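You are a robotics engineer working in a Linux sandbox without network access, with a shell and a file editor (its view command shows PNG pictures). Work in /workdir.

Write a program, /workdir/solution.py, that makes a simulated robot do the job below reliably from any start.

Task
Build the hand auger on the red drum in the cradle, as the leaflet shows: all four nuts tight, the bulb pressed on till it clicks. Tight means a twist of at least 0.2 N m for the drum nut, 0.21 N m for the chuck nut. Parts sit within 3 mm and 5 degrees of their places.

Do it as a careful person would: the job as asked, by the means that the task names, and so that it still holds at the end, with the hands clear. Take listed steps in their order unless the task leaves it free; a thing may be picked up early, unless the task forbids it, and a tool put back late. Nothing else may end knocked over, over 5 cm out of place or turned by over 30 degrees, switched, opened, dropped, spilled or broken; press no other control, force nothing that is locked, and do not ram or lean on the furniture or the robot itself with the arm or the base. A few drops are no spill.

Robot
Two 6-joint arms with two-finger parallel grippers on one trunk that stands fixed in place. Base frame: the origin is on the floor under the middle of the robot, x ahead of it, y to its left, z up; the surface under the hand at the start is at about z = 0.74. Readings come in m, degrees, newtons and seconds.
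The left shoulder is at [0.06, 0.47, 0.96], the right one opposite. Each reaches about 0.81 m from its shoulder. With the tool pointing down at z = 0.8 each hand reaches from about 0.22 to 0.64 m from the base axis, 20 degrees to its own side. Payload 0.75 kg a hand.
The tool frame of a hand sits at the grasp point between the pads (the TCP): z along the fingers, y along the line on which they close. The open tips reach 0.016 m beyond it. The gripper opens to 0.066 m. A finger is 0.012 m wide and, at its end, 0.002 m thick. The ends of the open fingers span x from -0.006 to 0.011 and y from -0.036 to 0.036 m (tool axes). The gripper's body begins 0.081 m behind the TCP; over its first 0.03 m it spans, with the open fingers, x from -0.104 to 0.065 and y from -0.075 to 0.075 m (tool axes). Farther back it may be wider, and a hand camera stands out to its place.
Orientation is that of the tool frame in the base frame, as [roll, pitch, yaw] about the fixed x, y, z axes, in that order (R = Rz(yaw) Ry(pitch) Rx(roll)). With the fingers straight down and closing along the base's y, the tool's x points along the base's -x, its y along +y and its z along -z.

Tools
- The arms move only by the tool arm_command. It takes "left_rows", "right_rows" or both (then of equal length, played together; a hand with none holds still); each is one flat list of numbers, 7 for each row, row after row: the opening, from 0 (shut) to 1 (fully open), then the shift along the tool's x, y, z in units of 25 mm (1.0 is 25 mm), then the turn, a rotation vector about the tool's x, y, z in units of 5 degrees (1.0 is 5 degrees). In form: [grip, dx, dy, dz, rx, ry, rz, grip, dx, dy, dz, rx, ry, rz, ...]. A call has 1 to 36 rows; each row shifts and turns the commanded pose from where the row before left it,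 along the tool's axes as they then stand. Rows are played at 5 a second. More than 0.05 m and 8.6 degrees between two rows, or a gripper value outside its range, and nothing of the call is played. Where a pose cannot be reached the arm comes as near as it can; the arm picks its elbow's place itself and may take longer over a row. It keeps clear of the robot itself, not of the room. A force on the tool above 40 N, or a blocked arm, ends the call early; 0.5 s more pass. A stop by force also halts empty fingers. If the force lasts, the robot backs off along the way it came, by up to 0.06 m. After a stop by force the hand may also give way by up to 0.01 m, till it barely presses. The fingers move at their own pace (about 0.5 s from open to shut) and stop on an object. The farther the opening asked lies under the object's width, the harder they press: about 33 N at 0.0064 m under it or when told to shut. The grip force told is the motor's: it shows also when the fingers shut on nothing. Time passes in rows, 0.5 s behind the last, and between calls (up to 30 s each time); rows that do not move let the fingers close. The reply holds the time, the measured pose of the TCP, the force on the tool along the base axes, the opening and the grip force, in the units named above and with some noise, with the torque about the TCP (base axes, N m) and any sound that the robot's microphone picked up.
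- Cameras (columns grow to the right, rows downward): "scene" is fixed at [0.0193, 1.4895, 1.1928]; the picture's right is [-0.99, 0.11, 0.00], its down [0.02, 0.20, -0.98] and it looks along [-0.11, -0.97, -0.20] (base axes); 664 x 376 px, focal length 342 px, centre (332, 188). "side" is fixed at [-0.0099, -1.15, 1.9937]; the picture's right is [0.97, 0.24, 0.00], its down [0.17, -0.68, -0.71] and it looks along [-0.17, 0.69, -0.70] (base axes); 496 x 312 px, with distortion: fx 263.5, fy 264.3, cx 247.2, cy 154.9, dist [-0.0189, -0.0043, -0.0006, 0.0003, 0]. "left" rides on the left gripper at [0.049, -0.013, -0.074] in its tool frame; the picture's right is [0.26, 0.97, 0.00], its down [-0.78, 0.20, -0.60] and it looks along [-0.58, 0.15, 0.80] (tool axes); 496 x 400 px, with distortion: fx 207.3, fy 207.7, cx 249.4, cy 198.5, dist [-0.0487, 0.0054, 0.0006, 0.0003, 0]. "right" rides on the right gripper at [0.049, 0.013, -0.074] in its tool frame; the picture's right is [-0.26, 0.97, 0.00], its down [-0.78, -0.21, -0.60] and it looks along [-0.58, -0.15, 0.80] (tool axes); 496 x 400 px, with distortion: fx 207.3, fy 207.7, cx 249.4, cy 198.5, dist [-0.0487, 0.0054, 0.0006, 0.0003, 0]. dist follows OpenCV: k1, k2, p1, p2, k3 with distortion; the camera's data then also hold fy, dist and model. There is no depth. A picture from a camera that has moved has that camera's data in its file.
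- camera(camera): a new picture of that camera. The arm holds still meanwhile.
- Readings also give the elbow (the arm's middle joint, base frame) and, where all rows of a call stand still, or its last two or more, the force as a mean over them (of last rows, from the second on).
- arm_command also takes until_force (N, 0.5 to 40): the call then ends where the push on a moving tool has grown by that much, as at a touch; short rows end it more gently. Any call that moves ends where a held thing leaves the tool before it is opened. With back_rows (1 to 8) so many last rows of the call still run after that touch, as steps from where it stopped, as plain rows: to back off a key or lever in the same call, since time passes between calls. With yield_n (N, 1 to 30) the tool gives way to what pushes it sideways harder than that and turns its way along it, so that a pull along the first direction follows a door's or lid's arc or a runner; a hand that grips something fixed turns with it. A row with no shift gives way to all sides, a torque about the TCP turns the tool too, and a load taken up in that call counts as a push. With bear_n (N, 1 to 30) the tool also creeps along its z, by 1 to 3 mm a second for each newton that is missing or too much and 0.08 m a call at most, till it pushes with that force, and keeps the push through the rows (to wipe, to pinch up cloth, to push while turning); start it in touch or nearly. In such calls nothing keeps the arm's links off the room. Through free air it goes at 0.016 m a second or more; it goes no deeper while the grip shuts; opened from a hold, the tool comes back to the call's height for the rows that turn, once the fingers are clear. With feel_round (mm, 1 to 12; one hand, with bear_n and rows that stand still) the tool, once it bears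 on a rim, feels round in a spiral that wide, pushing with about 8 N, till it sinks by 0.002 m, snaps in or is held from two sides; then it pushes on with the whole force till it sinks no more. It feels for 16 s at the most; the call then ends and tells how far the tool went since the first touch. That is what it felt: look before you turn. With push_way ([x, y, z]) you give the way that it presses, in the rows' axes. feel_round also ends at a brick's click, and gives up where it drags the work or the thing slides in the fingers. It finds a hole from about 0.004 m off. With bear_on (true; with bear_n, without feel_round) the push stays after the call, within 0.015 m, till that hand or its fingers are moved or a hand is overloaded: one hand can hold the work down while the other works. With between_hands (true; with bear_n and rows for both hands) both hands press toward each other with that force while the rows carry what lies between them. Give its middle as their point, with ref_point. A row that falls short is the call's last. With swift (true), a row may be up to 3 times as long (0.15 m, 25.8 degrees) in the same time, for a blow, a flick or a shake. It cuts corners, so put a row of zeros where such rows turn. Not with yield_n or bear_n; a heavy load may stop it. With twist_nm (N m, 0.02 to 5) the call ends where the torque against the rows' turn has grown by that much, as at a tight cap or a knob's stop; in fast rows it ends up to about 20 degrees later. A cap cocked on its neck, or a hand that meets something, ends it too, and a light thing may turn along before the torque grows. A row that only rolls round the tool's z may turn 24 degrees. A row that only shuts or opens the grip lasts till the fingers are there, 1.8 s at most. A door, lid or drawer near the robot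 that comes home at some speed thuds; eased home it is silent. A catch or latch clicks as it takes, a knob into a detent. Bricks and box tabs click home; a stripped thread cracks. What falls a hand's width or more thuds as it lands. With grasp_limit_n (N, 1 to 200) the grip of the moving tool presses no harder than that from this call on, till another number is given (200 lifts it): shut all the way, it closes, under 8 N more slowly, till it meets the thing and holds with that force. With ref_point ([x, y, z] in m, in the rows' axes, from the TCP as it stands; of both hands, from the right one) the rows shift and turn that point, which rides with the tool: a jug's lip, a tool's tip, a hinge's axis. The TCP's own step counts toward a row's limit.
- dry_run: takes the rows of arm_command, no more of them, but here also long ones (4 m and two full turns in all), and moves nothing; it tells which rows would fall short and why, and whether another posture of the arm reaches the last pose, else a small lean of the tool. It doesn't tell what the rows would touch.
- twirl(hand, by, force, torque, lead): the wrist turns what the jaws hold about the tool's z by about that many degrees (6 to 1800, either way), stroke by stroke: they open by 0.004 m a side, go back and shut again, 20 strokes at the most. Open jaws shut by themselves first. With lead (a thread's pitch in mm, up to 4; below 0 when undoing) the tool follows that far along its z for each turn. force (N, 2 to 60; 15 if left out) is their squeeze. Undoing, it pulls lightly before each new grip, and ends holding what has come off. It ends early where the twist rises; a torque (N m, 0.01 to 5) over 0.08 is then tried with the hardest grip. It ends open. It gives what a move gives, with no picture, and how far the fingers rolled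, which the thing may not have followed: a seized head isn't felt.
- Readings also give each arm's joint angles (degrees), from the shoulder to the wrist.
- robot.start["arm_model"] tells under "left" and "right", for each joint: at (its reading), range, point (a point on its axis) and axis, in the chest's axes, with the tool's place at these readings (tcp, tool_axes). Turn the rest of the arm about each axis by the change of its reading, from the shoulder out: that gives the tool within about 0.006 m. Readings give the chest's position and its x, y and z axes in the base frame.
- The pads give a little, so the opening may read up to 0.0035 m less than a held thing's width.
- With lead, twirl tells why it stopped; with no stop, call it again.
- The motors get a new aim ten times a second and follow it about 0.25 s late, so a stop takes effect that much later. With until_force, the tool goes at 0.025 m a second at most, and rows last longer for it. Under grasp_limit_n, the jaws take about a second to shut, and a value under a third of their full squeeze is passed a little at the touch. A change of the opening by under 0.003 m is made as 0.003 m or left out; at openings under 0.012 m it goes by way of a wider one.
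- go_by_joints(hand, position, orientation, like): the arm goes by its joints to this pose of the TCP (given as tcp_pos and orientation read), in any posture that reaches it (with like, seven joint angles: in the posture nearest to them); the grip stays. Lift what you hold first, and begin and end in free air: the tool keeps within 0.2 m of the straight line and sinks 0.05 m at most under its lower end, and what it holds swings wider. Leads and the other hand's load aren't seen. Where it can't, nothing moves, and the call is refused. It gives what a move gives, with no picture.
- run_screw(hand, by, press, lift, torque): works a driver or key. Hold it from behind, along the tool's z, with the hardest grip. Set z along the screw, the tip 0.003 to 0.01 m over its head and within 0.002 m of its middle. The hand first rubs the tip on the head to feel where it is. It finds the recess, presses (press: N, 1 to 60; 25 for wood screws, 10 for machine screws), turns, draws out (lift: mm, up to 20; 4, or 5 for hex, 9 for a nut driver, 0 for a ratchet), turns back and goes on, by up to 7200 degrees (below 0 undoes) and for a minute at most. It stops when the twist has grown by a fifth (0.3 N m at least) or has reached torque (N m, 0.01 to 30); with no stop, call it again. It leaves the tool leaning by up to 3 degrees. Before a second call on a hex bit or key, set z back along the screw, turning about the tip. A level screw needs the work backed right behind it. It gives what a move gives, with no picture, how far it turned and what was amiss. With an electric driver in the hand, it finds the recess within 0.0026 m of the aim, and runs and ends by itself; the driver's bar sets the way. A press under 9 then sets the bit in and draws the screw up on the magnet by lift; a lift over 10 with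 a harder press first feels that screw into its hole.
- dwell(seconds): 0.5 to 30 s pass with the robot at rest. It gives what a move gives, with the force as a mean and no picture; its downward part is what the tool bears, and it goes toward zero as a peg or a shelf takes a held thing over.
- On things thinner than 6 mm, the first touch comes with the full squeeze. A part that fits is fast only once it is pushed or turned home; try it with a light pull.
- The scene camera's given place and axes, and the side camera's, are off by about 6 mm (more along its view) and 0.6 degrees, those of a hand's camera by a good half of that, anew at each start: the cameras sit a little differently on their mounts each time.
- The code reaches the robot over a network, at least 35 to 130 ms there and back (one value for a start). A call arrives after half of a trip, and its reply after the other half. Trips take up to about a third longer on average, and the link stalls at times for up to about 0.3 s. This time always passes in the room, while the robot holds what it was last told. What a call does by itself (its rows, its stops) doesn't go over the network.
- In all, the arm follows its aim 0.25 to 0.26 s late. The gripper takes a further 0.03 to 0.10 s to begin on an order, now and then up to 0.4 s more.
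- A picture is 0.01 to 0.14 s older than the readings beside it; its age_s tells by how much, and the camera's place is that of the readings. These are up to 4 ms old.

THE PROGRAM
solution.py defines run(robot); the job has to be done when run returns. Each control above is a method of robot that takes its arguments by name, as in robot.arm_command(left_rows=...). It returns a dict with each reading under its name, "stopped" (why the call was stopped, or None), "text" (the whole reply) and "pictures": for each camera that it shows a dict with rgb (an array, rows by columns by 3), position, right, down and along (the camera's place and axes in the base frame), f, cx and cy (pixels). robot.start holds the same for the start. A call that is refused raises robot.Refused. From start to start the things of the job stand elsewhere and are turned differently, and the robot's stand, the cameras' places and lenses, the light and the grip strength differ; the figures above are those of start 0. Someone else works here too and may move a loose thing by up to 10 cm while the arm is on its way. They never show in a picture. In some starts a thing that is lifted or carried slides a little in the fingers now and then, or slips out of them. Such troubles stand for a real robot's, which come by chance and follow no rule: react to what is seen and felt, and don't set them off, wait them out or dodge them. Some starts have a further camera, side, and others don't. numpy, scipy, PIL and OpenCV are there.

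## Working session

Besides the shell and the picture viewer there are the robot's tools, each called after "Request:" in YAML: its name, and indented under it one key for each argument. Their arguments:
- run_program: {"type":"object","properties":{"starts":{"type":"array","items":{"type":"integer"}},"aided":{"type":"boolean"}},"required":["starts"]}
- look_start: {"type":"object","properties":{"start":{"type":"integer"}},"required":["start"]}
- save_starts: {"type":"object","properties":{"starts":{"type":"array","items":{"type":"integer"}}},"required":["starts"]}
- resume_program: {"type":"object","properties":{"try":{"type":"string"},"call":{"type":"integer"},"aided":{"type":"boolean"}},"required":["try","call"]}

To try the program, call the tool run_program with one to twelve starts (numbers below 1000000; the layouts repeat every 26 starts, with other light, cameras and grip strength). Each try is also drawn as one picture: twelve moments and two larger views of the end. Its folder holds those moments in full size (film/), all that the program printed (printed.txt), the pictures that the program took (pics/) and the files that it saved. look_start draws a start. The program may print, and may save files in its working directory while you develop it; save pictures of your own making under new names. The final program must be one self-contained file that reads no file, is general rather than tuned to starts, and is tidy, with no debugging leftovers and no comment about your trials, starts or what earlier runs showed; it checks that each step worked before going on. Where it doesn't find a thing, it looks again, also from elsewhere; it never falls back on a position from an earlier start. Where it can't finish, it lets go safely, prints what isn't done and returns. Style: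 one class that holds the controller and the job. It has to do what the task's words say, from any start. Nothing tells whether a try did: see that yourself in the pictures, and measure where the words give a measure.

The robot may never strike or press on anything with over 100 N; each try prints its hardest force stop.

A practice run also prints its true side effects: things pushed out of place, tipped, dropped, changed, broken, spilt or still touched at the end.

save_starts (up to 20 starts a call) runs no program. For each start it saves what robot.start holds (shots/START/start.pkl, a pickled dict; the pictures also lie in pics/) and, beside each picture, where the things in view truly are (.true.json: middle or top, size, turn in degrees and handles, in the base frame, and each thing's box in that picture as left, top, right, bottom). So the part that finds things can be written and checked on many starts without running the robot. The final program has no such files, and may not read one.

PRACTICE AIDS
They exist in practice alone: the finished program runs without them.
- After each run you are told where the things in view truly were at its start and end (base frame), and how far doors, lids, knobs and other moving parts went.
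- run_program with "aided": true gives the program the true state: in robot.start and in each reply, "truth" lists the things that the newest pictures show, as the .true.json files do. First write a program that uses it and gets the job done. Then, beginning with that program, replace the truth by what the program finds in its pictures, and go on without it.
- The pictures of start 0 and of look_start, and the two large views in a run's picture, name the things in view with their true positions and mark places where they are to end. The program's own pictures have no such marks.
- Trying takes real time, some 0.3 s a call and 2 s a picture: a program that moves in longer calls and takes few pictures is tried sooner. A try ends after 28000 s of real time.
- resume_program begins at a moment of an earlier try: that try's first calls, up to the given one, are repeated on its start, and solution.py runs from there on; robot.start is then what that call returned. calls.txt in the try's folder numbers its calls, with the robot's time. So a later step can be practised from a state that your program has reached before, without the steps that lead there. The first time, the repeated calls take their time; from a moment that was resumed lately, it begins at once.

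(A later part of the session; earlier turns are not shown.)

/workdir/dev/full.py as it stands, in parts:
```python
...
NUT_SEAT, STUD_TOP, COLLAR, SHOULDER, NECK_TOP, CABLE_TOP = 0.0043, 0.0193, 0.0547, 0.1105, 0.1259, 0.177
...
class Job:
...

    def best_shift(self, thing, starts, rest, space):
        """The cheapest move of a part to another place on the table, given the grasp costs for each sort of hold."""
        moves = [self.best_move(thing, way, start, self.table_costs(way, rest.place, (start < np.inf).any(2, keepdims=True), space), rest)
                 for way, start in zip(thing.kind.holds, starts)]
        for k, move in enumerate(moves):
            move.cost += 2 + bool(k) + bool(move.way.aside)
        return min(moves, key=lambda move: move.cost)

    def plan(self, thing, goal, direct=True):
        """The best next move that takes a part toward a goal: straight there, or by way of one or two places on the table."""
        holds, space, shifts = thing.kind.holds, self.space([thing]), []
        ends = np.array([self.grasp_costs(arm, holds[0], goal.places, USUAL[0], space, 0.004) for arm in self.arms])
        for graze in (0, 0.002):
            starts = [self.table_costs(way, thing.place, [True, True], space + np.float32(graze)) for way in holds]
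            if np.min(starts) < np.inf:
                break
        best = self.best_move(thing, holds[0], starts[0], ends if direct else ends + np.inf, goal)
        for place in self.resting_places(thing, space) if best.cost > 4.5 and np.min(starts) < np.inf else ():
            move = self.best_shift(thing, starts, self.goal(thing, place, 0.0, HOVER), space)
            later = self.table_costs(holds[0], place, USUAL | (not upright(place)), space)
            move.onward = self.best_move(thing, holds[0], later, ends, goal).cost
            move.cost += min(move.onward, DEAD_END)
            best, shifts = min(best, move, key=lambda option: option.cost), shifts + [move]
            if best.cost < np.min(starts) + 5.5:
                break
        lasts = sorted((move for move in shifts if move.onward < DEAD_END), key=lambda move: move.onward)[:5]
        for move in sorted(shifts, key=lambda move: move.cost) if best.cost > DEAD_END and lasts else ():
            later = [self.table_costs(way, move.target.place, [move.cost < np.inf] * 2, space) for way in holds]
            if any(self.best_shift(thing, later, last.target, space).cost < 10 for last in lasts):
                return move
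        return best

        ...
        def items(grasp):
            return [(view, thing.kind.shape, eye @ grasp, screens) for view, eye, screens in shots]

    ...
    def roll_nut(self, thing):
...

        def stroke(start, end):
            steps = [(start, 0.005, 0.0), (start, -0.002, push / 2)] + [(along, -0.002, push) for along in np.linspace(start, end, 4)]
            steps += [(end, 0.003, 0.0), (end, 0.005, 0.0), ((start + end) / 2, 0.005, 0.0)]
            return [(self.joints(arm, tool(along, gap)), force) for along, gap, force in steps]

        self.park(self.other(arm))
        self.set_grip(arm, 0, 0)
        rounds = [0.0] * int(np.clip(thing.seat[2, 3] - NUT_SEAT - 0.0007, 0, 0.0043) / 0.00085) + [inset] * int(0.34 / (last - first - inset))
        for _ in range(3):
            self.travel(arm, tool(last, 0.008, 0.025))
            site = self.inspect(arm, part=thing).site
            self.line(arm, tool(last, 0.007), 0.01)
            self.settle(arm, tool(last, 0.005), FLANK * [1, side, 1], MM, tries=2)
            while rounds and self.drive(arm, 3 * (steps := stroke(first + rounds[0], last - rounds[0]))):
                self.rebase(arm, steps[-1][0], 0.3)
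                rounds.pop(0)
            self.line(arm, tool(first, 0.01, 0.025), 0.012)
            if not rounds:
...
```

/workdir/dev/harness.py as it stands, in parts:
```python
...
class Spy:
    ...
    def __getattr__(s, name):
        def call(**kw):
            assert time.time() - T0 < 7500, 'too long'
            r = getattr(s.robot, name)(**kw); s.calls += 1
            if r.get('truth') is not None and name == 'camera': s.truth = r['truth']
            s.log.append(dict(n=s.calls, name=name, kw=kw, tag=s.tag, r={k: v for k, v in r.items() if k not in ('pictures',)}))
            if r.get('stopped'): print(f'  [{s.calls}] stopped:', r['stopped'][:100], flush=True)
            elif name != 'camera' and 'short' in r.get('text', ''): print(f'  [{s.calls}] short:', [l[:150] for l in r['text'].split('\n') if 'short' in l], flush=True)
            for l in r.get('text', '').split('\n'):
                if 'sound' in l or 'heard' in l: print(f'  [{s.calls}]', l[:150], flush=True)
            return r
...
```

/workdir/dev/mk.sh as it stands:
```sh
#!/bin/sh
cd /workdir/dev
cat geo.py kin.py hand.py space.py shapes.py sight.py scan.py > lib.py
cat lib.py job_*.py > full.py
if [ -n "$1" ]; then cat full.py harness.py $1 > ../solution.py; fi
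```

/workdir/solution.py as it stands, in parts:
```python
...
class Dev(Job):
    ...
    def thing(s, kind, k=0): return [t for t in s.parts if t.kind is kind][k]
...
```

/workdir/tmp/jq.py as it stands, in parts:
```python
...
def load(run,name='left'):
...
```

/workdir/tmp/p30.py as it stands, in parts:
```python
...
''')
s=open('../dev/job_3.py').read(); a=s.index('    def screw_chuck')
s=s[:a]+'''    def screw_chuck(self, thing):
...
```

```bash
cd /workdir; cp -r dev old/dev_p; sed -i 's/def best_shift(self, thing, starts, rest, space)/def best_table_move(self, thing, starts, rest, space)/; s/self\.best_shift(/self.best_table_move(/g' dev/job_1.py
cd tmp; python - <<'EOF'
s=open('../dev/job_3.py').read()
a="""        rounds = [0.0] * int(np.clip(thing.seat[2, 3] - NUT_SEAT - 0.0007, 0, 0.0043) / 0.00085) + [inset] * int(0.34 / (last - first - inset))
"""
b="""        rounds = [0.0] * int(np.clip(thing.seat[2, 3] - NUT_SEAT - 0.0007, 0, 0.0043) / 0.00085)
        rounds += [inset] * int(0.34 / (last - first - inset))
"""
assert a in s; open('../dev/job_3.py','w').write(s.replace(a,b))
EOF
cd ..; sh dev/mk.sh; cp dev/full.py solution.py; grep -n "best_shift\|best_table_move" solution.py | cut -c1-150; awk '{ if (length($0) > 140) print FNR": "length($0) }' solution.py; python - <<'EOF'
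import ast,re
src=open('/workdir/solution.py').read(); t=ast.parse(src)
names=[n.name for n in ast.walk(t) if isinstance(n,ast.FunctionDef)]
print('unused', [n for n in set(names) if len(re.findall(r'\b'+n+r'\b',src))<2])
consts=[x.id for n in t.body if isinstance(n,ast.Assign) for tg in n.targets for x in ast.walk(tg) if isinstance(x,ast.Name)]
print('unused consts', [n for n in consts if len(re.findall(r'\b'+n+r'\b',src))<2])
print([l for l in src.split('\n') if 'print(' in l or 'open(' in l or 'truth' in l])
EOF
```

```text
315:def best_shift(view, edges, reach):
475:        shift = best_shift(Bag(rgb=cv2.merge([change] * 3)), contour(view, shape, place), 16)[0]
693:    place = aimed(view, place, best_shift(view, edges, reach)[0])
859:            ray = view.pose[:3, :3] @ rays_of(view, project(view, middle) + best_shift(view, edges, max(4, int(reach * scale)))[0])
892:            shift, score = best_shift(view, contour(view, kind.shape, seen, view.screens, 4 if large else 2), 20 if large else 8)
1326:    def best_table_move(self, thing, starts, rest, space):
1344:            move = self.best_table_move(thing, starts, self.goal(thing, place, 0.0, HOVER), space)
1354:            if any(self.best_table_move(thing, later, last.target, space).cost < 10 for last in lasts):
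1658:            shift = best_shift(view, contour(view, solids, place, screens, 4), 14)[0]
unused ['__init__']
unused consts []
["            print('The auger is built.')", "            print(f'Stopped: {trouble}. Not done:', '; '.join(step[0] for step in steps))", "                print(f'The hands are not clear yet: {trouble}.')"]
```

Request:
run_program:
  starts: [194,195,196,197,198,199,200,201,202,203,204,205]

```text
start 194: the program ran to its end; ended at 2319 s after 1109 calls; force stops 0; side effects: none; picture: runs/061_start194/film.png
truly, at the start (base frame, m): cable coil middle [0.57, 0.31, 0.838], turned 49.0 degrees; drum cover middle [0.381, 0.345, 0.804], turned -93.0 degrees; thrust ring middle [0.468, -0.025, 0.744], turned -66.0 degrees; pistol grip middle [0.618, 0.135, 0.763], turned -77.0 degrees; cable collet middle [0.462, -0.123, 0.747], turned -168.0 degrees; drum nut middle [0.346, 0.125, 0.747], turned -135.0 degrees; drum nut middle [0.293, -0.23, 0.747], turned 57.0 degrees; drum nut middle [0.468, -0.025, 0.752], turned -11.0 degrees; chuck nut middle [0.311, -0.077, 0.767], turned 76.0 degrees; auger bulb middle [0.285, 0.13, 0.763], turned 101.0 degrees; auger parts board middle [0.35, -0.115, 0.749], turned -90.0 degrees; auger drum middle [0.487, 0.1, 0.787], turned -90.0 degrees; thick washer middle [0.357, -0.319, 0.758], turned -90.0 degrees; short sleeve middle [0.417, -0.319, 0.762], turned -90.0 degrees; thick washer middle [0.357, -0.373, 0.758], turned -90.0 degrees; short sleeve middle [0.417, -0.373, 0.762], turned -90.0 degrees
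truly, at the end (base frame, m): cable coil middle [0.474, 0.099, 0.882], turned 19.0 degrees; drum cover middle [0.468, 0.089, 0.866], turned 148.0 degrees; thrust ring middle [0.475, 0.1, 0.862], turned -126.0 degrees; pistol grip middle [0.457, 0.056, 0.889], turned -113.0 degrees; drum nut middle [0.436, 0.173, 0.814], turned 167.0 degrees; drum nut middle [0.558, 0.097, 0.814], turned -8.0 degrees; drum nut middle [0.431, 0.029, 0.814], turned 34.0 degrees; chuck nut middle [0.475, 0.1, 0.932], turned 20.0 degrees; auger bulb middle [0.474, 0.099, 0.993], turned -31.0 degrees; thumb nut middle [0.357, -0.481, 0.756], turned -90.0 degrees; thumb nut middle [0.357, -0.427, 0.756], turned -90.0 degrees; long sleeve middle [0.417, -0.481, 0.766], turned -90.0 degrees; long sleeve middle [0.417, -0.427, 0.766], turned -90.0 degrees; thick washer middle [0.357, -0.373, 0.758], turned -90.0 degrees; sleeve board middle [0.385, -0.4, 0.751], turned -90.0 degrees; short sleeve middle [0.417, -0.373, 0.762], turned -90.0 degrees
The auger is built.

start 195: the program ran to its end; ended at 2177 s after 1065 calls; force stops 0; side effects: none; picture: runs/061_start195/film.png
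truly, at the start (base frame, m): cable coil middle [0.579, 0.308, 0.838], turned 152.0 degrees; drum cover middle [0.357, 0.276, 0.804], turned -175.0 degrees; thrust ring middle [0.303, 0.036, 0.744], turned -62.0 degrees; pistol grip middle [0.623, -0.241, 0.763], turned 163.0 degrees; cable collet middle [0.369, 0.023, 0.747], turned 172.0 degrees; drum nut middle [0.464, -0.152, 0.756], turned -167.0 degrees; drum nut middle [0.498, -0.315, 0.747], turned -84.0 degrees; drum nut middle [0.602, -0.102, 0.747], turned 47.0 degrees; chuck nut middle [0.291, -0.266, 0.758], turned -160.0 degrees; auger bulb middle [0.307, -0.178, 0.763], turned -119.0 degrees; auger drum middle [0.488, 0.05, 0.787], turned -90.0 degrees; auger parts board middle [0.41, -0.172, 0.749], turned -87.0 degrees; short sleeve middle [0.417, -0.369, 0.762], turned -90.0 degrees; thick washer middle [0.357, -0.369, 0.758], turned -90.0 degrees; short sleeve middle [0.417, -0.423, 0.762], turned -90.0 degrees; thick washer middle [0.357, -0.423, 0.758], turned -90.0 degrees
truly, at the end (base frame, m): cable coil middle [0.475, 0.049, 0.882], turned 121.0 degrees; drum cover middle [0.487, 0.049, 0.866], turned -92.0 degrees; thrust ring middle [0.475, 0.049, 0.862], turned 169.0 degrees; pistol grip middle [0.458, 0.004, 0.889], turned -111.0 degrees; drum nut middle [0.431, -0.021, 0.814], turned -56.0 degrees; drum nut middle [0.558, 0.047, 0.814], turned 36.0 degrees; drum nut middle [0.436, 0.122, 0.814], turned 35.0 degrees; chuck nut middle [0.475, 0.049, 0.933], turned 75.0 degrees; auger bulb middle [0.475, 0.049, 0.993], turned 28.0 degrees; thumb nut middle [0.357, -0.477, 0.756], turned -90.0 degrees; thick washer middle [0.357, -0.423, 0.758], turned -90.0 degrees; thumb nut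 middle [0.357, -0.531, 0.756], turned -90.0 degrees; long sleeve middle [0.417, -0.477, 0.766], turned -90.0 degrees; long sleeve middle [0.417, -0.531, 0.766], turned -90.0 degrees; short sleeve middle [0.417, -0.423, 0.762], turned -90.0 degrees; thick washer middle [0.357, -0.369, 0.758], turned -90.0 degrees
truly, parts that move: light switch rocker turns from -7 (shut) to 7 (open) degrees: 7 at the start, 7 to 7 on the way, 7 at the end
The auger is built.

start 196: the program ran to its end; ended at 2305 s after 1052 calls; force stops 0; side effects: none; picture: runs/061_start196/film.png
truly, at the start (base frame, m): cable coil middle [0.631, 0.38, 0.838], turned 25.0 degrees; drum cover middle [0.444, 0.43, 0.804], turned -176.0 degrees; thrust ring middle [0.613, 0.099, 0.744], turned -115.0 degrees; pistol grip middle [0.635, -0.046, 0.763], turned 145.0 degrees; cable collet middle [0.536, -0.158, 0.747], turned -86.0 degrees; drum nut middle [0.303, -0.022, 0.747], turned -73.0 degrees; drum nut middle [0.394, 0.055, 0.756], turned 43.0 degrees; drum nut middle [0.449, -0.159, 0.747], turned 97.0 degrees; chuck nut middle [0.391, 0.185, 0.758], turned -136.0 degrees; auger bulb middle [0.662, 0.242, 0.763], turned 157.0 degrees; auger drum middle [0.537, 0.2, 0.787], turned -90.0 degrees; auger parts board middle [0.425, -0.015, 0.749], turned -77.0 degrees; thick washer middle [0.407, -0.219, 0.758], turned -90.0 degrees; short sleeve middle [0.467, -0.219, 0.762], turned -90.0 degrees; short sleeve middle [0.467, -0.273, 0.762], turned -90.0 degrees; thumb nut middle [0.407, -0.327, 0.756], turned -90.0 degrees
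truly, at the end (base frame, m): cable coil middle [0.525, 0.2, 0.882], turned -3.0 degrees; drum cover middle [0.52, 0.211, 0.866], turned 29.0 degrees; thrust ring middle [0.526, 0.2, 0.862], turned -131.0 degrees; pistol grip middle [0.508, 0.156, 0.889], turned -112.0 degrees; drum nut middle [0.482, 0.129, 0.814], turned 13.0 degrees; drum nut middle [0.486, 0.273, 0.814], turned -141.0 degrees; chuck nut middle [0.526, 0.2, 0.932], turned 81.0 degrees; auger bulb middle [0.525, 0.2, 0.993], turned -164.0 degrees; thumb nut middle [0.407, -0.381, 0.756], turned -90.0 degrees; long sleeve middle [0.467, -0.381, 0.766], turned -90.0 degrees; thumb nut middle [0.407, -0.327, 0.756], turned -90.0 degrees; long sleeve middle [0.467, -0.327, 0.766], turned -90.0 degrees; cooling fan middle [0.355, -0.65, 0.746], turned -90.0 degrees; thick washer middle [0.407, -0.273, 0.758], turned -90.0 degrees; sleeve board middle [0.435, -0.3, 0.751], turned -90.0 degrees; short sleeve middle [0.467, -0.273, 0.762], turned -90.0 degrees
The auger is built.

start 197: the program ran to its end; ended at 2355 s after 1130 calls; force stops 0; side effects: none; picture: runs/061_start197/film.png
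truly, at the start (base frame, m): cable coil middle [0.575, 0.281, 0.838], turned -178.0 degrees; drum cover middle [0.357, 0.376, 0.804], turned -110.0 degrees; thrust ring middle [0.534, -0.085, 0.744], turned 137.0 degrees; pistol grip middle [0.699, -0.129, 0.763], turned -123.0 degrees; cable collet middle [0.562, -0.208, 0.747], turned 60.0 degrees; drum nut middle [0.375, 0.076, 0.747], turned 154.0 degrees; drum nut middle [0.528, -0.021, 0.747], turned -12.0 degrees; drum nut middle [0.325, 0.105, 0.747], turned 7.0 degrees; chuck nut middle [0.366, 0.164, 0.758], turned 101.0 degrees; auger bulb middle [0.613, 0.061, 0.763], turned 119.0 degrees; auger parts board middle [0.35, -0.115, 0.749], turned -90.0 degrees; auger drum middle [0.488, 0.1, 0.787], turned -90.0 degrees; thick washer middle [0.357, -0.319, 0.758], turned -90.0 degrees; short sleeve middle [0.417, -0.319, 0.762], turned -90.0 degrees; thick washer middle [0.357, -0.373, 0.758], turned -90.0 degrees; short sleeve middle [0.417, -0.373, 0.762], turned -90.0 degrees
truly, at the end (base frame, m): cable coil middle [0.475, 0.099, 0.882], turned 159.0 degrees; drum cover middle [0.469, 0.089, 0.866], turned 148.0 degrees; thrust ring middle [0.476, 0.1, 0.862], turned 79.0 degrees; pistol grip middle [0.457, 0.056, 0.889], turned -113.0 degrees; drum nut middle [0.558, 0.097, 0.814], turned -32.0 degrees; drum nut middle [0.432, 0.029, 0.814], turned -45.0 degrees; drum nut middle [0.436, 0.172, 0.814], turned -135.0 degrees; chuck nut middle [0.476, 0.1, 0.932], turned -47.0 degrees; auger bulb middle [0.475, 0.099, 0.993], turned 124.0 degrees; thumb nut middle [0.357, -0.481, 0.756], turned -90.0 degrees; thumb nut middle [0.357, -0.427, 0.756], turned -90.0 degrees; long sleeve middle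 [0.417, -0.481, 0.766], turned -90.0 degrees; long sleeve middle [0.417, -0.427, 0.766], turned -90.0 degrees; thick washer middle [0.357, -0.373, 0.758], turned -90.0 degrees; sleeve board middle [0.385, -0.4, 0.751], turned -90.0 degrees; short sleeve middle [0.417, -0.373, 0.762], turned -90.0 degrees
truly, parts that move: light switch rocker turns from -7 (shut) to 7 (open) degrees: 7 at the start, 7 to 7 on the way, 7 at the end
The auger is built.

start 198: the program ran to its end; ended at 2532 s after 1237 calls; force stops 5, the hardest at 40 N; side effects: none; picture: runs/061_start198/film.png
truly, at the start (base frame, m): cable coil middle [0.611, 0.325, 0.838], turned 0.0 degrees; drum cover middle [0.404, 0.257, 0.804], turned 173.0 degrees; thrust ring middle [0.344, 0.062, 0.744], turned 131.0 degrees; pistol grip middle [0.544, -0.124, 0.763], turned 94.0 degrees; cable collet middle [0.328, -0.145, 0.747], turned -131.0 degrees; drum nut middle [0.419, -0.149, 0.756], turned 64.0 degrees; drum nut middle [0.385, -0.295, 0.747], turned 175.0 degrees; drum nut middle [0.583, -0.243, 0.747], turned -1.0 degrees; chuck nut middle [0.42, 0.034, 0.758], turned -75.0 degrees; auger bulb middle [0.384, 0.13, 0.763], turned 166.0 degrees; auger parts board middle [0.407, -0.167, 0.749], turned -91.0 degrees; auger drum middle [0.538, 0.05, 0.787], turned -90.0 degrees; thick washer middle [0.407, -0.369, 0.758], turned -90.0 degrees; short sleeve middle [0.467, -0.369, 0.762], turned -90.0 degrees; thick washer middle [0.407, -0.423, 0.758], turned -90.0 degrees; short sleeve middle [0.467, -0.423, 0.762], turned -90.0 degrees
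truly, at the end (base frame, m): cable coil middle [0.525, 0.048, 0.882], turned -82.0 degrees; drum cover middle [0.519, 0.06, 0.866], turned 29.0 degrees; thrust ring middle [0.525, 0.049, 0.862], turned 13.0 degrees; pistol grip middle [0.508, 0.005, 0.889], turned -111.0 degrees; drum nut middle [0.481, -0.021, 0.814], turned -173.0 degrees; drum nut middle [0.486, 0.122, 0.814], turned -97.0 degrees; chuck nut middle [0.525, 0.049, 0.932], turned 157.0 degrees; auger bulb middle [0.525, 0.048, 0.993], turned 50.0 degrees; thumb nut middle [0.407, -0.477, 0.756], turned -90.0 degrees; thick washer middle [0.407, -0.423, 0.758], turned -90.0 degrees; thumb nut middle [0.407, -0.531, 0.756], turned -90.0 degrees; thick washer middle [0.407, -0.369, 0.758], turned -90.0 degrees; long sleeve middle [0.467, -0.477, 0.766], turned -90.0 degrees; long sleeve middle [0.467, -0.531, 0.766], turned -90.0 degrees; sleeve board middle [0.435, -0.45, 0.751], turned -90.0 degrees; short sleeve middle [0.467, -0.423, 0.762], turned -90.0 degrees
The auger is built.

start 199: the program ran to its end; ended at 2693 s after 1311 calls; force stops 1, the hardest at 47 N; side effects: none; picture: runs/061_start199/film.png
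truly, at the start (base frame, m): cable coil middle [0.606, 0.293, 0.838], turned 166.0 degrees; drum cover middle [0.403, 0.356, 0.804], turned 97.0 degrees; thrust ring middle [0.354, 0.179, 0.744], turned -28.0 degrees; pistol grip middle [0.635, -0.116, 0.763], turned 75.0 degrees; cable collet middle [0.521, -0.069, 0.747], turned -163.0 degrees; drum nut middle [0.354, 0.021, 0.747], turned 113.0 degrees; drum nut middle [0.523, -0.147, 0.747], turned -113.0 degrees; drum nut middle [0.379, 0.098, 0.747], turned -149.0 degrees; chuck nut middle [0.661, 0.121, 0.758], turned 61.0 degrees; auger bulb middle [0.365, -0.25, 0.763], turned -59.0 degrees; auger drum middle [0.538, 0.1, 0.787], turned -90.0 degrees; auger parts board middle [0.4, -0.115, 0.749], turned -90.0 degrees; short sleeve middle [0.467, -0.319, 0.762], turned -90.0 degrees
truly, at the end (base frame, m): cable coil middle [0.525, 0.098, 0.882], turned 143.0 degrees; drum cover middle [0.538, 0.099, 0.866], turned -92.0 degrees; thrust ring middle [0.526, 0.099, 0.862], turned -164.0 degrees; pistol grip middle [0.509, 0.055, 0.889], turned -111.0 degrees; drum nut middle [0.608, 0.097, 0.814], turned -34.0 degrees; drum nut middle [0.481, 0.029, 0.814], turned 153.0 degrees; drum nut middle [0.486, 0.172, 0.814], turned 69.0 degrees; chuck nut middle [0.526, 0.1, 0.932], turned 25.0 degrees; auger bulb middle [0.525, 0.098, 0.993], turned 175.0 degrees; thumb nut middle [0.407, -0.481, 0.756], turned -90.0 degrees; thumb nut middle [0.407, -0.427, 0.756], turned -90.0 degrees; thick washer middle [0.407, -0.373, 0.758], turned -90.0 degrees; long sleeve middle [0.467, -0.481, 0.766], turned -90.0 degrees; long sleeve middle [0.467, -0.427, 0.766], turned -90.0 degrees; sleeve board middle [0.435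, -0.4, 0.751], turned -90.0 degrees; thick washer middle [0.407, -0.319, 0.758], turned -90.0 degrees
The auger is built.

start 200: the program ran to its end; ended at 2157 s after 986 calls; force stops 0; side effects: none; picture: runs/061_start200/film.png
truly, at the start (base frame, m): cable coil middle [0.563, 0.362, 0.838], turned 3.0 degrees; drum cover middle [0.373, 0.396, 0.804], turned 12.0 degrees; thrust ring middle [0.339, 0.218, 0.744], turned 156.0 degrees; pistol grip middle [0.613, 0.206, 0.763], turned 93.0 degrees; cable collet middle [0.567, -0.027, 0.747], turned 127.0 degrees; drum nut middle [0.278, 0.06, 0.747], turned 45.0 degrees; drum nut middle [0.353, -0.194, 0.747], turned 109.0 degrees; drum nut middle [0.448, 0.0, 0.747], turned -61.0 degrees; chuck nut middle [0.519, 0.012, 0.758], turned 9.0 degrees; auger bulb middle [0.27, -0.088, 0.763], turned -151.0 degrees; auger parts board middle [0.35, -0.065, 0.749], turned -90.0 degrees; auger drum middle [0.487, 0.15, 0.787], turned -90.0 degrees; thick washer middle [0.357, -0.269, 0.758], turned -90.0 degrees; short sleeve middle [0.417, -0.269, 0.762], turned -90.0 degrees; thick washer middle [0.357, -0.323, 0.758], turned -90.0 degrees; short sleeve middle [0.417, -0.323, 0.762], turned -90.0 degrees
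truly, at the end (base frame, m): cable coil middle [0.475, 0.149, 0.882], turned -31.0 degrees; drum cover middle [0.469, 0.139, 0.866], turned 148.0 degrees; thrust ring middle [0.476, 0.149, 0.862], turned 59.0 degrees; pistol grip middle [0.457, 0.106, 0.889], turned -113.0 degrees; drum nut middle [0.436, 0.223, 0.814], turned 124.0 degrees; drum nut middle [0.431, 0.079, 0.814], turned -153.0 degrees; chuck nut middle [0.476, 0.149, 0.932], turned -70.0 degrees; auger bulb middle [0.475, 0.149, 0.993], turned -50.0 degrees; thumb nut middle [0.357, -0.431, 0.756], turned -90.0 degrees; long sleeve middle [0.417, -0.431, 0.766], turned -90.0 degrees; thumb nut middle [0.357, -0.377, 0.756], turned -90.0 degrees; long sleeve middle [0.417, -0.377, 0.766], turned -90.0 degrees; thick washer middle [0.357, -0.323, 0.758], turned -90.0 degrees; sleeve board middle [0.385, -0.35, 0.751], turned -90.0 degrees; short sleeve middle [0.417, -0.323, 0.762], turned -90.0 degrees; thick washer middle [0.357, -0.269, 0.758], turned -90.0 degrees
truly, parts that move: light switch rocker turns from -7 (shut) to 7 (open) degrees: 7 at the start, 7 to 7 on the way, 7 at the end
The auger is built.

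start 201: the program ran to its end; ended at 2337 s after 1116 calls; force stops 0; side effects: none; picture: runs/061_start201/film.png
truly, at the start (base frame, m): cable coil middle [0.564, 0.251, 0.838], turned -78.0 degrees; drum cover middle [0.372, 0.22, 0.804], turned -2.0 degrees; thrust ring middle [0.523, 0.105, 0.744], turned -145.0 degrees; pistol grip middle [0.511, -0.195, 0.763], turned -121.0 degrees; cable collet middle [0.431, -0.26, 0.756], turned 2.0 degrees; drum nut middle [0.601, -0.134, 0.747], turned -137.0 degrees; drum nut middle [0.369, -0.009, 0.747], turned -123.0 degrees; drum nut middle [0.267, -0.29, 0.747], turned -23.0 degrees; chuck nut middle [0.617, -0.257, 0.758], turned -39.0 degrees; auger bulb middle [0.318, -0.359, 0.763], turned -72.0 degrees; auger drum middle [0.487, 0.0, 0.787], turned -90.0 degrees; auger parts board middle [0.372, -0.208, 0.749], turned -84.0 degrees; thick washer middle [0.357, -0.419, 0.758], turned -90.0 degrees; short sleeve middle [0.417, -0.419, 0.762], turned -90.0 degrees; thick washer middle [0.357, -0.473, 0.758], turned -90.0 degrees; short sleeve middle [0.417, -0.473, 0.762], turned -90.0 degrees
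truly, at the end (base frame, m): cable coil middle [0.474, -0.001, 0.882], turned -162.0 degrees; drum cover middle [0.468, -0.011, 0.866], turned 148.0 degrees; thrust ring middle [0.475, 0.0, 0.862], turned -77.0 degrees; pistol grip middle [0.456, -0.044, 0.889], turned -112.0 degrees; drum nut middle [0.436, 0.073, 0.814], turned -169.0 degrees; drum nut middle [0.558, -0.003, 0.814], turned 86.0 degrees; drum nut middle [0.431, -0.071, 0.814], turned 91.0 degrees; chuck nut middle [0.474, 0.0, 0.933], turned -79.0 degrees; auger bulb middle [0.474, -0.001, 0.993], turned 84.0 degrees; thick washer middle [0.357, -0.473, 0.758], turned -90.0 degrees; thick washer middle [0.357, -0.419, 0.758], turned -90.0 degrees; thumb nut middle [0.357, -0.527, 0.756], turned -90.0 degrees; short sleeve middle [0.417, -0.473, 0.762], turned -90.0 degrees; long sleeve middle [0.417, -0.527, 0.766], turned -90.0 degrees; short sleeve middle [0.417, -0.419, 0.762], turned -90.0 degrees; thumb nut middle [0.357, -0.581, 0.756], turned -90.0 degrees
The auger is built.

start 202: the program ran to its end; ended at 2431 s after 1203 calls; force stops 1, the hardest at 40 N; side effects: none; picture: runs/061_start202/film.png
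truly, at the start (base frame, m): cable coil middle [0.542, 0.186, 0.838], turned -123.0 degrees; drum cover middle [0.338, 0.22, 0.804], turned 6.0 degrees; thrust ring middle [0.578, -0.315, 0.744], turned 42.0 degrees; pistol grip middle [0.513, -0.165, 0.763], turned -52.0 degrees; drum nut middle [0.425, -0.172, 0.747], turned -159.0 degrees; drum nut middle [0.391, -0.332, 0.747], turned 102.0 degrees; drum nut middle [0.352, 0.064, 0.747], turned 71.0 degrees; chuck nut middle [0.283, -0.344, 0.758], turned -99.0 degrees; auger bulb middle [0.322, -0.073, 0.763], turned 18.0 degrees; auger drum middle [0.488, 0.0, 0.787], turned -90.0 degrees; auger parts board middle [0.35, -0.215, 0.749], turned -90.0 degrees; short sleeve middle [0.417, -0.419, 0.762], turned -90.0 degrees; short sleeve middle [0.417, -0.473, 0.762], turned -90.0 degrees; thick washer middle [0.357, -0.419, 0.758], turned -90.0 degrees; thick washer middle [0.357, -0.473, 0.758], turned -90.0 degrees; long sleeve middle [0.417, -0.527, 0.766], turned -90.0 degrees
truly, at the end (base frame, m): cable coil middle [0.474, -0.001, 0.882], turned -90.0 degrees; drum cover middle [0.469, -0.012, 0.866], turned 148.0 degrees; thrust ring middle [0.475, -0.001, 0.862], turned -34.0 degrees; pistol grip middle [0.458, -0.045, 0.889], turned -111.0 degrees; drum nut middle [0.431, -0.071, 0.814], turned -130.0 degrees; drum nut middle [0.558, -0.003, 0.814], turned -90.0 degrees; drum nut middle [0.436, 0.072, 0.814], turned -64.0 degrees; chuck nut middle [0.475, -0.001, 0.932], turned -16.0 degrees; auger bulb middle [0.474, -0.001, 0.993], turned 145.0 degrees; thick washer middle [0.357, -0.473, 0.758], turned -90.0 degrees; thick washer middle [0.357, -0.419, 0.758], turned -90.0 degrees; thumb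 nut middle [0.357, -0.527, 0.756], turned -90.0 degrees; short sleeve middle [0.417, -0.473, 0.762], turned -90.0 degrees; long sleeve middle [0.417, -0.527, 0.766], turned -90.0 degrees; short sleeve middle [0.417, -0.419, 0.762], turned -90.0 degrees; sleeve board middle [0.385, -0.5, 0.751], turned -90.0 degrees
The auger is built.

start 203: the program ran to its end; ended at 2501 s after 1262 calls; force stops 0; side effects: none; picture: runs/061_start203/film.png
truly, at the start (base frame, m): cable coil middle [0.578, 0.294, 0.838], turned -97.0 degrees; drum cover middle [0.359, 0.271, 0.804], turned -96.0 degrees; thrust ring middle [0.553, 0.154, 0.744], turned -106.0 degrees; pistol grip middle [0.616, -0.114, 0.763], turned -157.0 degrees; cable collet middle [0.493, -0.239, 0.747], turned 17.0 degrees; drum nut middle [0.503, -0.133, 0.747], turned -151.0 degrees; drum nut middle [0.379, 0.039, 0.747], turned 24.0 degrees; drum nut middle [0.366, -0.026, 0.747], turned 68.0 degrees; chuck nut middle [0.334, -0.303, 0.758], turned 49.0 degrees; auger bulb middle [0.31, -0.117, 0.763], turned -45.0 degrees; auger parts board middle [0.4, -0.165, 0.749], turned -90.0 degrees; thick washer middle [0.407, -0.369, 0.758], turned -90.0 degrees; auger drum middle [0.538, 0.05, 0.787], turned -90.0 degrees; thick washer middle [0.407, -0.423, 0.758], turned -90.0 degrees; sleeve board middle [0.435, -0.45, 0.751], turned -90.0 degrees; thumb nut middle [0.407, -0.477, 0.756], turned -90.0 degrees
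truly, at the end (base frame, m): cable coil middle [0.525, 0.049, 0.882], turned -57.0 degrees; drum cover middle [0.518, 0.039, 0.866], turned 148.0 degrees; thrust ring middle [0.525, 0.049, 0.862], turned -42.0 degrees; pistol grip middle [0.506, 0.005, 0.889], turned -113.0 degrees; drum nut middle [0.486, 0.122, 0.814], turned -105.0 degrees; drum nut middle [0.608, 0.047, 0.814], turned -59.0 degrees; chuck nut middle [0.524, 0.049, 0.932], turned -119.0 degrees; auger bulb middle [0.525, 0.049, 0.993], turned 28.0 degrees; thumb nut middle [0.407, -0.477, 0.756], turned -90.0 degrees; thick washer middle [0.407, -0.423, 0.758], turned -90.0 degrees; thumb nut middle [0.407, -0.531, 0.756], turned -90.0 degrees; thick washer middle [0.407, -0.369, 0.758], turned -90.0 degrees; long sleeve middle [0.467, -0.477, 0.766], turned -90.0 degrees; sleeve board middle [0.435, -0.45, 0.751], turned -90.0 degrees; long sleeve middle [0.467, -0.531, 0.766], turned -90.0 degrees; short sleeve middle [0.467, -0.423, 0.762], turned -90.0 degrees
The auger is built.

start 204: the program ran to its end; ended at 2745 s after 1351 calls; force stops 0; side effects: none; picture: runs/061_start204/film.png
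truly, at the start (base frame, m): cable coil middle [0.615, 0.335, 0.838], turned -120.0 degrees; drum cover middle [0.398, 0.361, 0.804], turned -146.0 degrees; thrust ring middle [0.512, -0.019, 0.744], turned 78.0 degrees; pistol grip middle [0.621, -0.141, 0.763], turned 96.0 degrees; cable collet middle [0.393, 0.195, 0.747], turned 98.0 degrees; drum nut middle [0.362, 0.066, 0.747], turned -171.0 degrees; drum nut middle [0.424, -0.197, 0.747], turned -46.0 degrees; drum nut middle [0.362, -0.199, 0.747], turned 101.0 degrees; chuck nut middle [0.55, -0.131, 0.758], turned -73.0 degrees; auger bulb middle [0.323, -0.082, 0.763], turned 93.0 degrees; auger parts board middle [0.4, -0.065, 0.749], turned -90.0 degrees; thick washer middle [0.407, -0.269, 0.758], turned -90.0 degrees; short sleeve middle [0.467, -0.269, 0.762], turned -90.0 degrees; auger drum middle [0.538, 0.15, 0.787], turned -90.0 degrees; short sleeve middle [0.467, -0.323, 0.762], turned -90.0 degrees; sleeve board middle [0.435, -0.35, 0.751], turned -90.0 degrees
truly, at the end (base frame, m): cable coil middle [0.526, 0.148, 0.882], turned -141.0 degrees; drum cover middle [0.519, 0.16, 0.866], turned 29.0 degrees; thrust ring middle [0.525, 0.149, 0.862], turned -26.0 degrees; pistol grip middle [0.508, 0.105, 0.889], turned -111.0 degrees; drum nut middle [0.486, 0.222, 0.814], turned -20.0 degrees; drum nut middle [0.481, 0.079, 0.814], turned 86.0 degrees; chuck nut middle [0.525, 0.149, 0.932], turned 133.0 degrees; auger bulb middle [0.526, 0.148, 0.993], turned -167.0 degrees; thumb nut middle [0.407, -0.431, 0.756], turned -90.0 degrees; thumb nut middle [0.407, -0.377, 0.756], turned -90.0 degrees; long sleeve middle [0.467, -0.431, 0.766], turned -90.0 degrees; thick washer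 middle [0.407, -0.323, 0.758], turned -90.0 degrees; long sleeve middle [0.467, -0.377, 0.766], turned -90.0 degrees; sleeve board middle [0.435, -0.35, 0.751], turned -90.0 degrees; short sleeve middle [0.467, -0.323, 0.762], turned -90.0 degrees; thick washer middle [0.407, -0.269, 0.758], turned -90.0 degrees
truly, parts that move: light switch rocker turns from -7 (shut) to 7 (open) degrees: 7 at the start, 7 to 7 on the way, 7 at the end
The auger is built.

start 205: the program ran to its end; ended at 2466 s after 1209 calls; force stops 1, the hardest at 48 N; side effects: none; picture: runs/061_start205/film.png
truly, at the start (base frame, m): cable coil middle [0.563, 0.284, 0.838], turned 126.0 degrees; drum cover middle [0.373, 0.236, 0.804], turned -1.0 degrees; thrust ring middle [0.607, -0.166, 0.744], turned 15.0 degrees; pistol grip middle [0.54, -0.282, 0.763], turned 67.0 degrees; cable collet middle [0.364, 0.051, 0.747], turned 101.0 degrees; drum nut middle [0.536, -0.112, 0.747], turned -82.0 degrees; drum nut middle [0.464, -0.172, 0.747], turned -71.0 degrees; drum nut middle [0.406, -0.286, 0.747], turned -151.0 degrees; chuck nut middle [0.35, 0.108, 0.758], turned -9.0 degrees; auger bulb middle [0.325, 0.006, 0.763], turned -81.0 degrees; auger parts board middle [0.35, -0.165, 0.749], turned -90.0 degrees; auger drum middle [0.487, 0.05, 0.787], turned -90.0 degrees; thick washer middle [0.357, -0.369, 0.758], turned -90.0 degrees; short sleeve middle [0.417, -0.369, 0.762], turned -90.0 degrees; thick washer middle [0.357, -0.423, 0.758], turned -90.0 degrees; short sleeve middle [0.417, -0.423, 0.762], turned -90.0 degrees
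truly, at the end (base frame, m): cable coil middle [0.475, 0.049, 0.882], turned 106.0 degrees; drum cover middle [0.469, 0.039, 0.866], turned 149.0 degrees; thrust ring middle [0.476, 0.05, 0.862], turned 101.0 degrees; pistol grip middle [0.457, 0.006, 0.889], turned -113.0 degrees; drum nut middle [0.558, 0.048, 0.814], turned -161.0 degrees; drum nut middle [0.431, -0.021, 0.814], turned -16.0 degrees; chuck nut middle [0.475, 0.05, 0.932], turned -152.0 degrees; auger bulb middle [0.475, 0.049, 0.993], turned 178.0 degrees; thumb nut middle [0.357, -0.477, 0.756], turned -90.0 degrees; thick washer middle [0.357, -0.423, 0.758], turned -90.0 degrees; thumb nut middle [0.357, -0.531, 0.756], turned -90.0 degrees; long sleeve middle [0.417, -0.477, 0.766], turned -90.0 degrees; long sleeve middle [0.417, -0.531, 0.766], turned -90.0 degrees; short sleeve middle [0.417, -0.423, 0.762], turned -90.0 degrees; thick washer middle [0.357, -0.369, 0.758], turned -90.0 degrees; sleeve board middle [0.385, -0.45, 0.751], turned -90.0 degrees
The auger is built.
```

```bash
cd /workdir; cp solution.py old/solution_061.py; for s in 198 199 202 205; do echo == $s; ls runs/061_start$s; grep -n -i "stop" runs/061_start$s/calls.txt | head; cat runs/061_start$s/printed.txt | head; done; head -5 runs/061_start198/calls.txt
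```

```text
== 198
calls.txt
film
film.png
pics
printed.txt
solution.py
The auger is built.
== 199
calls.txt
film
film.png
pics
printed.txt
solution.py
The auger is built.
== 202
calls.txt
film
film.png
pics
printed.txt
solution.py
The auger is built.
== 205
calls.txt
film
film.png
pics
printed.txt
solution.py
The auger is built.
1 3.5 s arm_command
2 7.5 s arm_command
3 8.5 s arm_command
4 8.6 s camera
5 9.8 s arm_command
```

View /workdir/runs/061_start198/film.png

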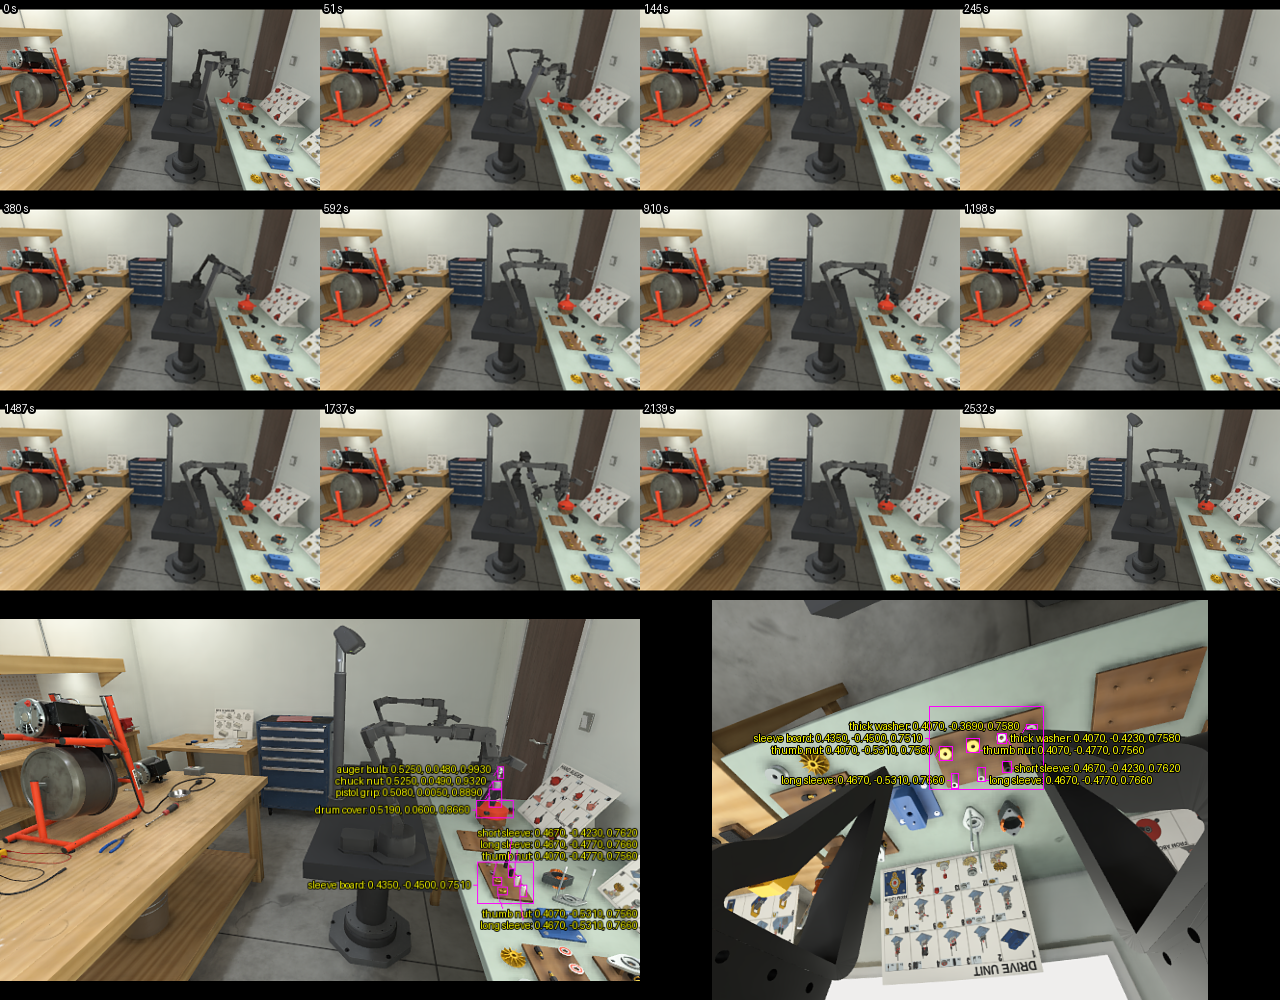

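```bash
cd /workdir; cat > tmp/mont.py <<'EOF'
import glob, json, sys, numpy as np, cv2
drums={194:(.475,.1),195:(.475,.05),196:(.526,.2),197:(.476,.1),198:(.525,.05),199:(.526,.1),200:(.476,.15),201:(.475,0),202:(.475,0),203:(.525,.05),204:(.525,.15),205:(.476,.05)}
print(open(sorted(glob.glob('runs/061_start198/pics/*.json'))[-1]).read()[:600])
miss={196:(.608,.197),198:(.608,.047),200:(.558,.147),203:(.481,-.021),204:(.608,.147),205:(.436,.122)}
rows=[]
for s,p in miss.items():
    fs=sorted(glob.glob(f'runs/061_start{s}/pics/*.png'), key=lambda f:int(f.split('/')[-1].split('_')[0]))
    out=[]
    for f in fs[::-1][:70]:
        d=json.load(open(f[:-4]+'.json')); 
        if 'position' not in d: d=d[list(d)[0]]
        v=np.array([*p,.814])-d['position']; z=v@d['along']
        u,w=d['cx']+d['f']*(v@d['right'])/z, d['cy']+d['f']*(v@d['down'])/z
        c=np.array([*drums[s],.83]); n=np.array([*p,.83])-c
        facing=-(v/np.linalg.norm(v))@(n/np.linalg.norm(n))
        if z>0 and 40<u<456 and 40<w<330 and facing>-0.35:
            im=cv2.imread(f); r=int(np.clip(.06*d['f']/z,30,90)); im=cv2.copyMakeBorder(im,r,r,r,r,cv2.BORDER_CONSTANT)
            t=cv2.resize(im[int(w):int(w)+2*r,int(u):int(u)+2*r],(200,200),interpolation=cv2.INTER_CUBIC)
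            t=(255*(t/255.)**.7).astype(np.uint8)
            cv2.putText(t,f'{s} '+f.split('/')[-1][:-4],(2,12),0,.4,(0,255,255)); out.append(t)
    out=out[:1]+out[2:3]+out[5:6]; out+= [np.zeros((200,200,3),np.uint8)]*(3-len(out)); rows.append(np.vstack(out))
cv2.imwrite('tmp/v.png',np.hstack(rows))
EOF
python tmp/mont.py; ls runs/061_start198/pics | tail -4
```

```text
{"position": [0.2576, -0.0876, 0.8374], "right": [0.489, 0.8436, -0.2219], "down": [0.4134, -0.0001, 0.9105], "along": [0.7681, -0.537, -0.3488], "f": 207.3, "cx": 249.4, "cy": 198.5, "fy": 207.7, "dist": [-0.0487, 0.0054, 0.0006, 0.0003, 0], "model": "radial", "age_s": 0.035}
996_right.json
996_right.png
999_left.json
999_left.png
```

View /workdir/tmp/v.png

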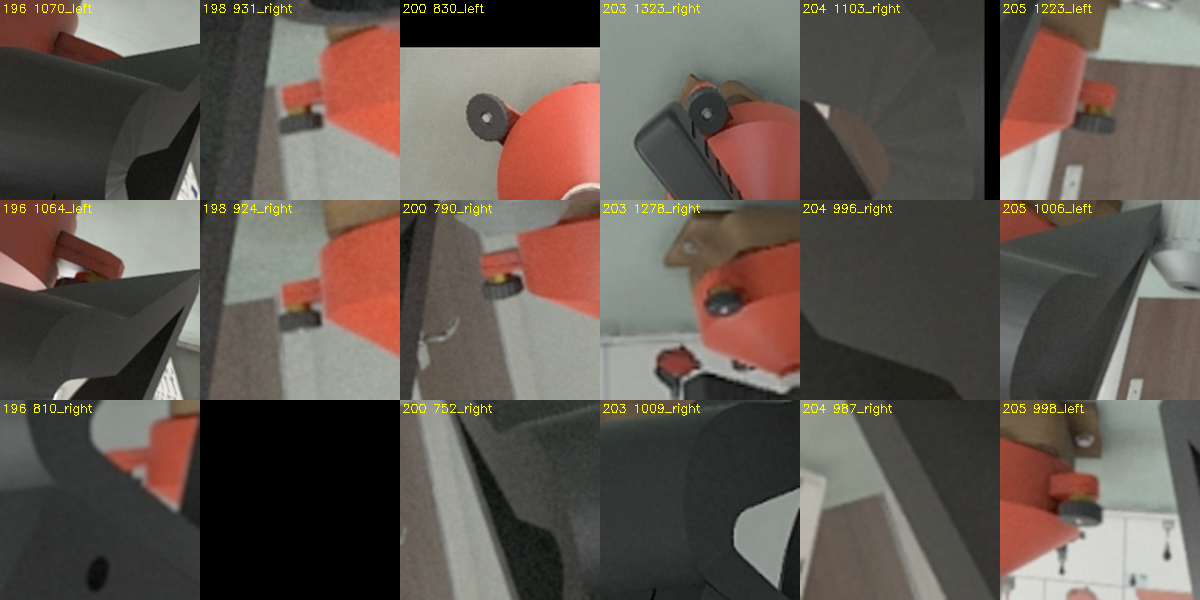

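```bash
cd /workdir; cat > tmp/mont2.py <<'EOF'
import glob, json, sys, numpy as np, cv2
drums={194:(.475,.1),195:(.475,.05),196:(.526,.2),197:(.476,.1),198:(.525,.05),199:(.526,.1),200:(.476,.15),201:(.475,0),202:(.475,0),203:(.525,.05),204:(.525,.15),205:(.476,.05)}
def crops(s,p,size):
    fs=sorted(glob.glob(f'runs/061_start{s}/pics/*.png'), key=lambda f:int(f.split('/')[-1].split('_')[0]))
    for f in fs[::-1]:
        d=json.load(open(f[:-4]+'.json'))
        v=np.array(p)-d['position']; z=v@d['along']
        u,w=d['cx']+d['f']*(v@d['right'])/z, d['cy']+d['f']*(v@d['down'])/z
        if 0<z<.25 and 60<u<436 and 40<w<300:
            im=cv2.imread(f); r=int(np.clip(size*d['f']/z,25,110)); im=cv2.copyMakeBorder(im,r,r,r,r,cv2.BORDER_CONSTANT)
            t=cv2.resize(im[int(w):int(w)+2*r,int(u):int(u)+2*r],(150,150),interpolation=cv2.INTER_CUBIC)
            red=((t[...,2]>1.6*t[...,1].astype(float))&(t[...,2]>70)).mean(); brass=((t[...,1]>1.5*t[...,0].astype(float))&(t[...,2]<1.5*t[...,1].astype(float))&(t[...,1]>60))[35:115,35:115].mean()
            t=(255*(t/255.)**.7).astype(np.uint8); cv2.putText(t,f'{s} '+f.split('/')[-1][:-4],(2,12),0,.4,(0,255,255)); yield t,red,brass,int(f.split('/')[-1].split('_')[0])
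T=[]
for s,p in {196:(.608,.197),204:(.608,.147)}.items():
    T+=[t for t,red,b,n in crops(s,(*p,.814),.05) if red>.1][:8]
for s,p in drums.items():
    C=list(crops(s,(*p,.936),.035))[:45]; top=max(c[3] for c in C)
    C=[c for c in C if c[2]>.02][:4]
    T+=[c[0] for c in C[:2]]+[np.zeros((150,150,3),np.uint8)]*(2-len(C[:2]))
T+=[np.zeros((150,150,3),np.uint8)]*(-len(T)%8)
cv2.imwrite('tmp/v.png',np.vstack([np.hstack(T[k:k+8]) for k in range(0,len(T),8)]))
EOF
python tmp/mont2.py
```

```text
(no output)
```

View /workdir/tmp/v.png

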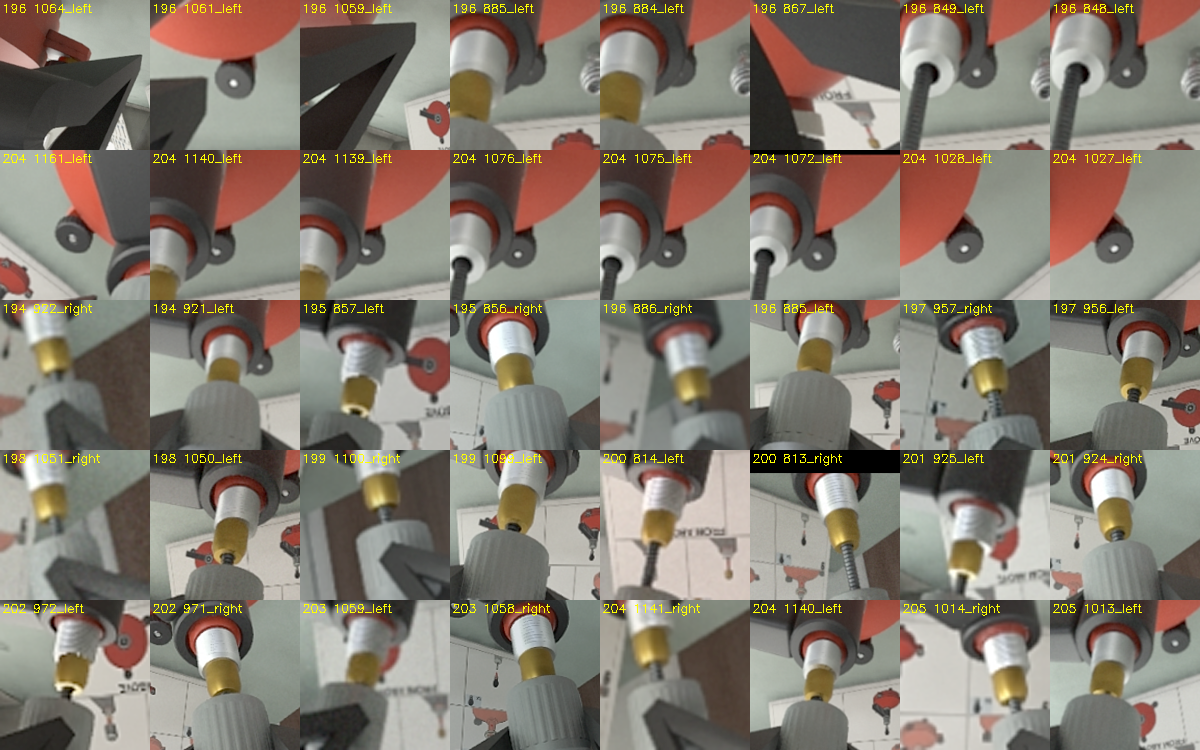

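```bash
cd /workdir; sed -i 's/time.time() - T0 < 7500/time.time() - T0 < 3500/' dev/harness.py; sh dev/mk.sh e15.py; cmp dev/full.py old/solution_061.py && echo same; cat dev/e15.py
```

```text
same
def begin(robot): return Dev(robot)
def main(j): j.run()
```

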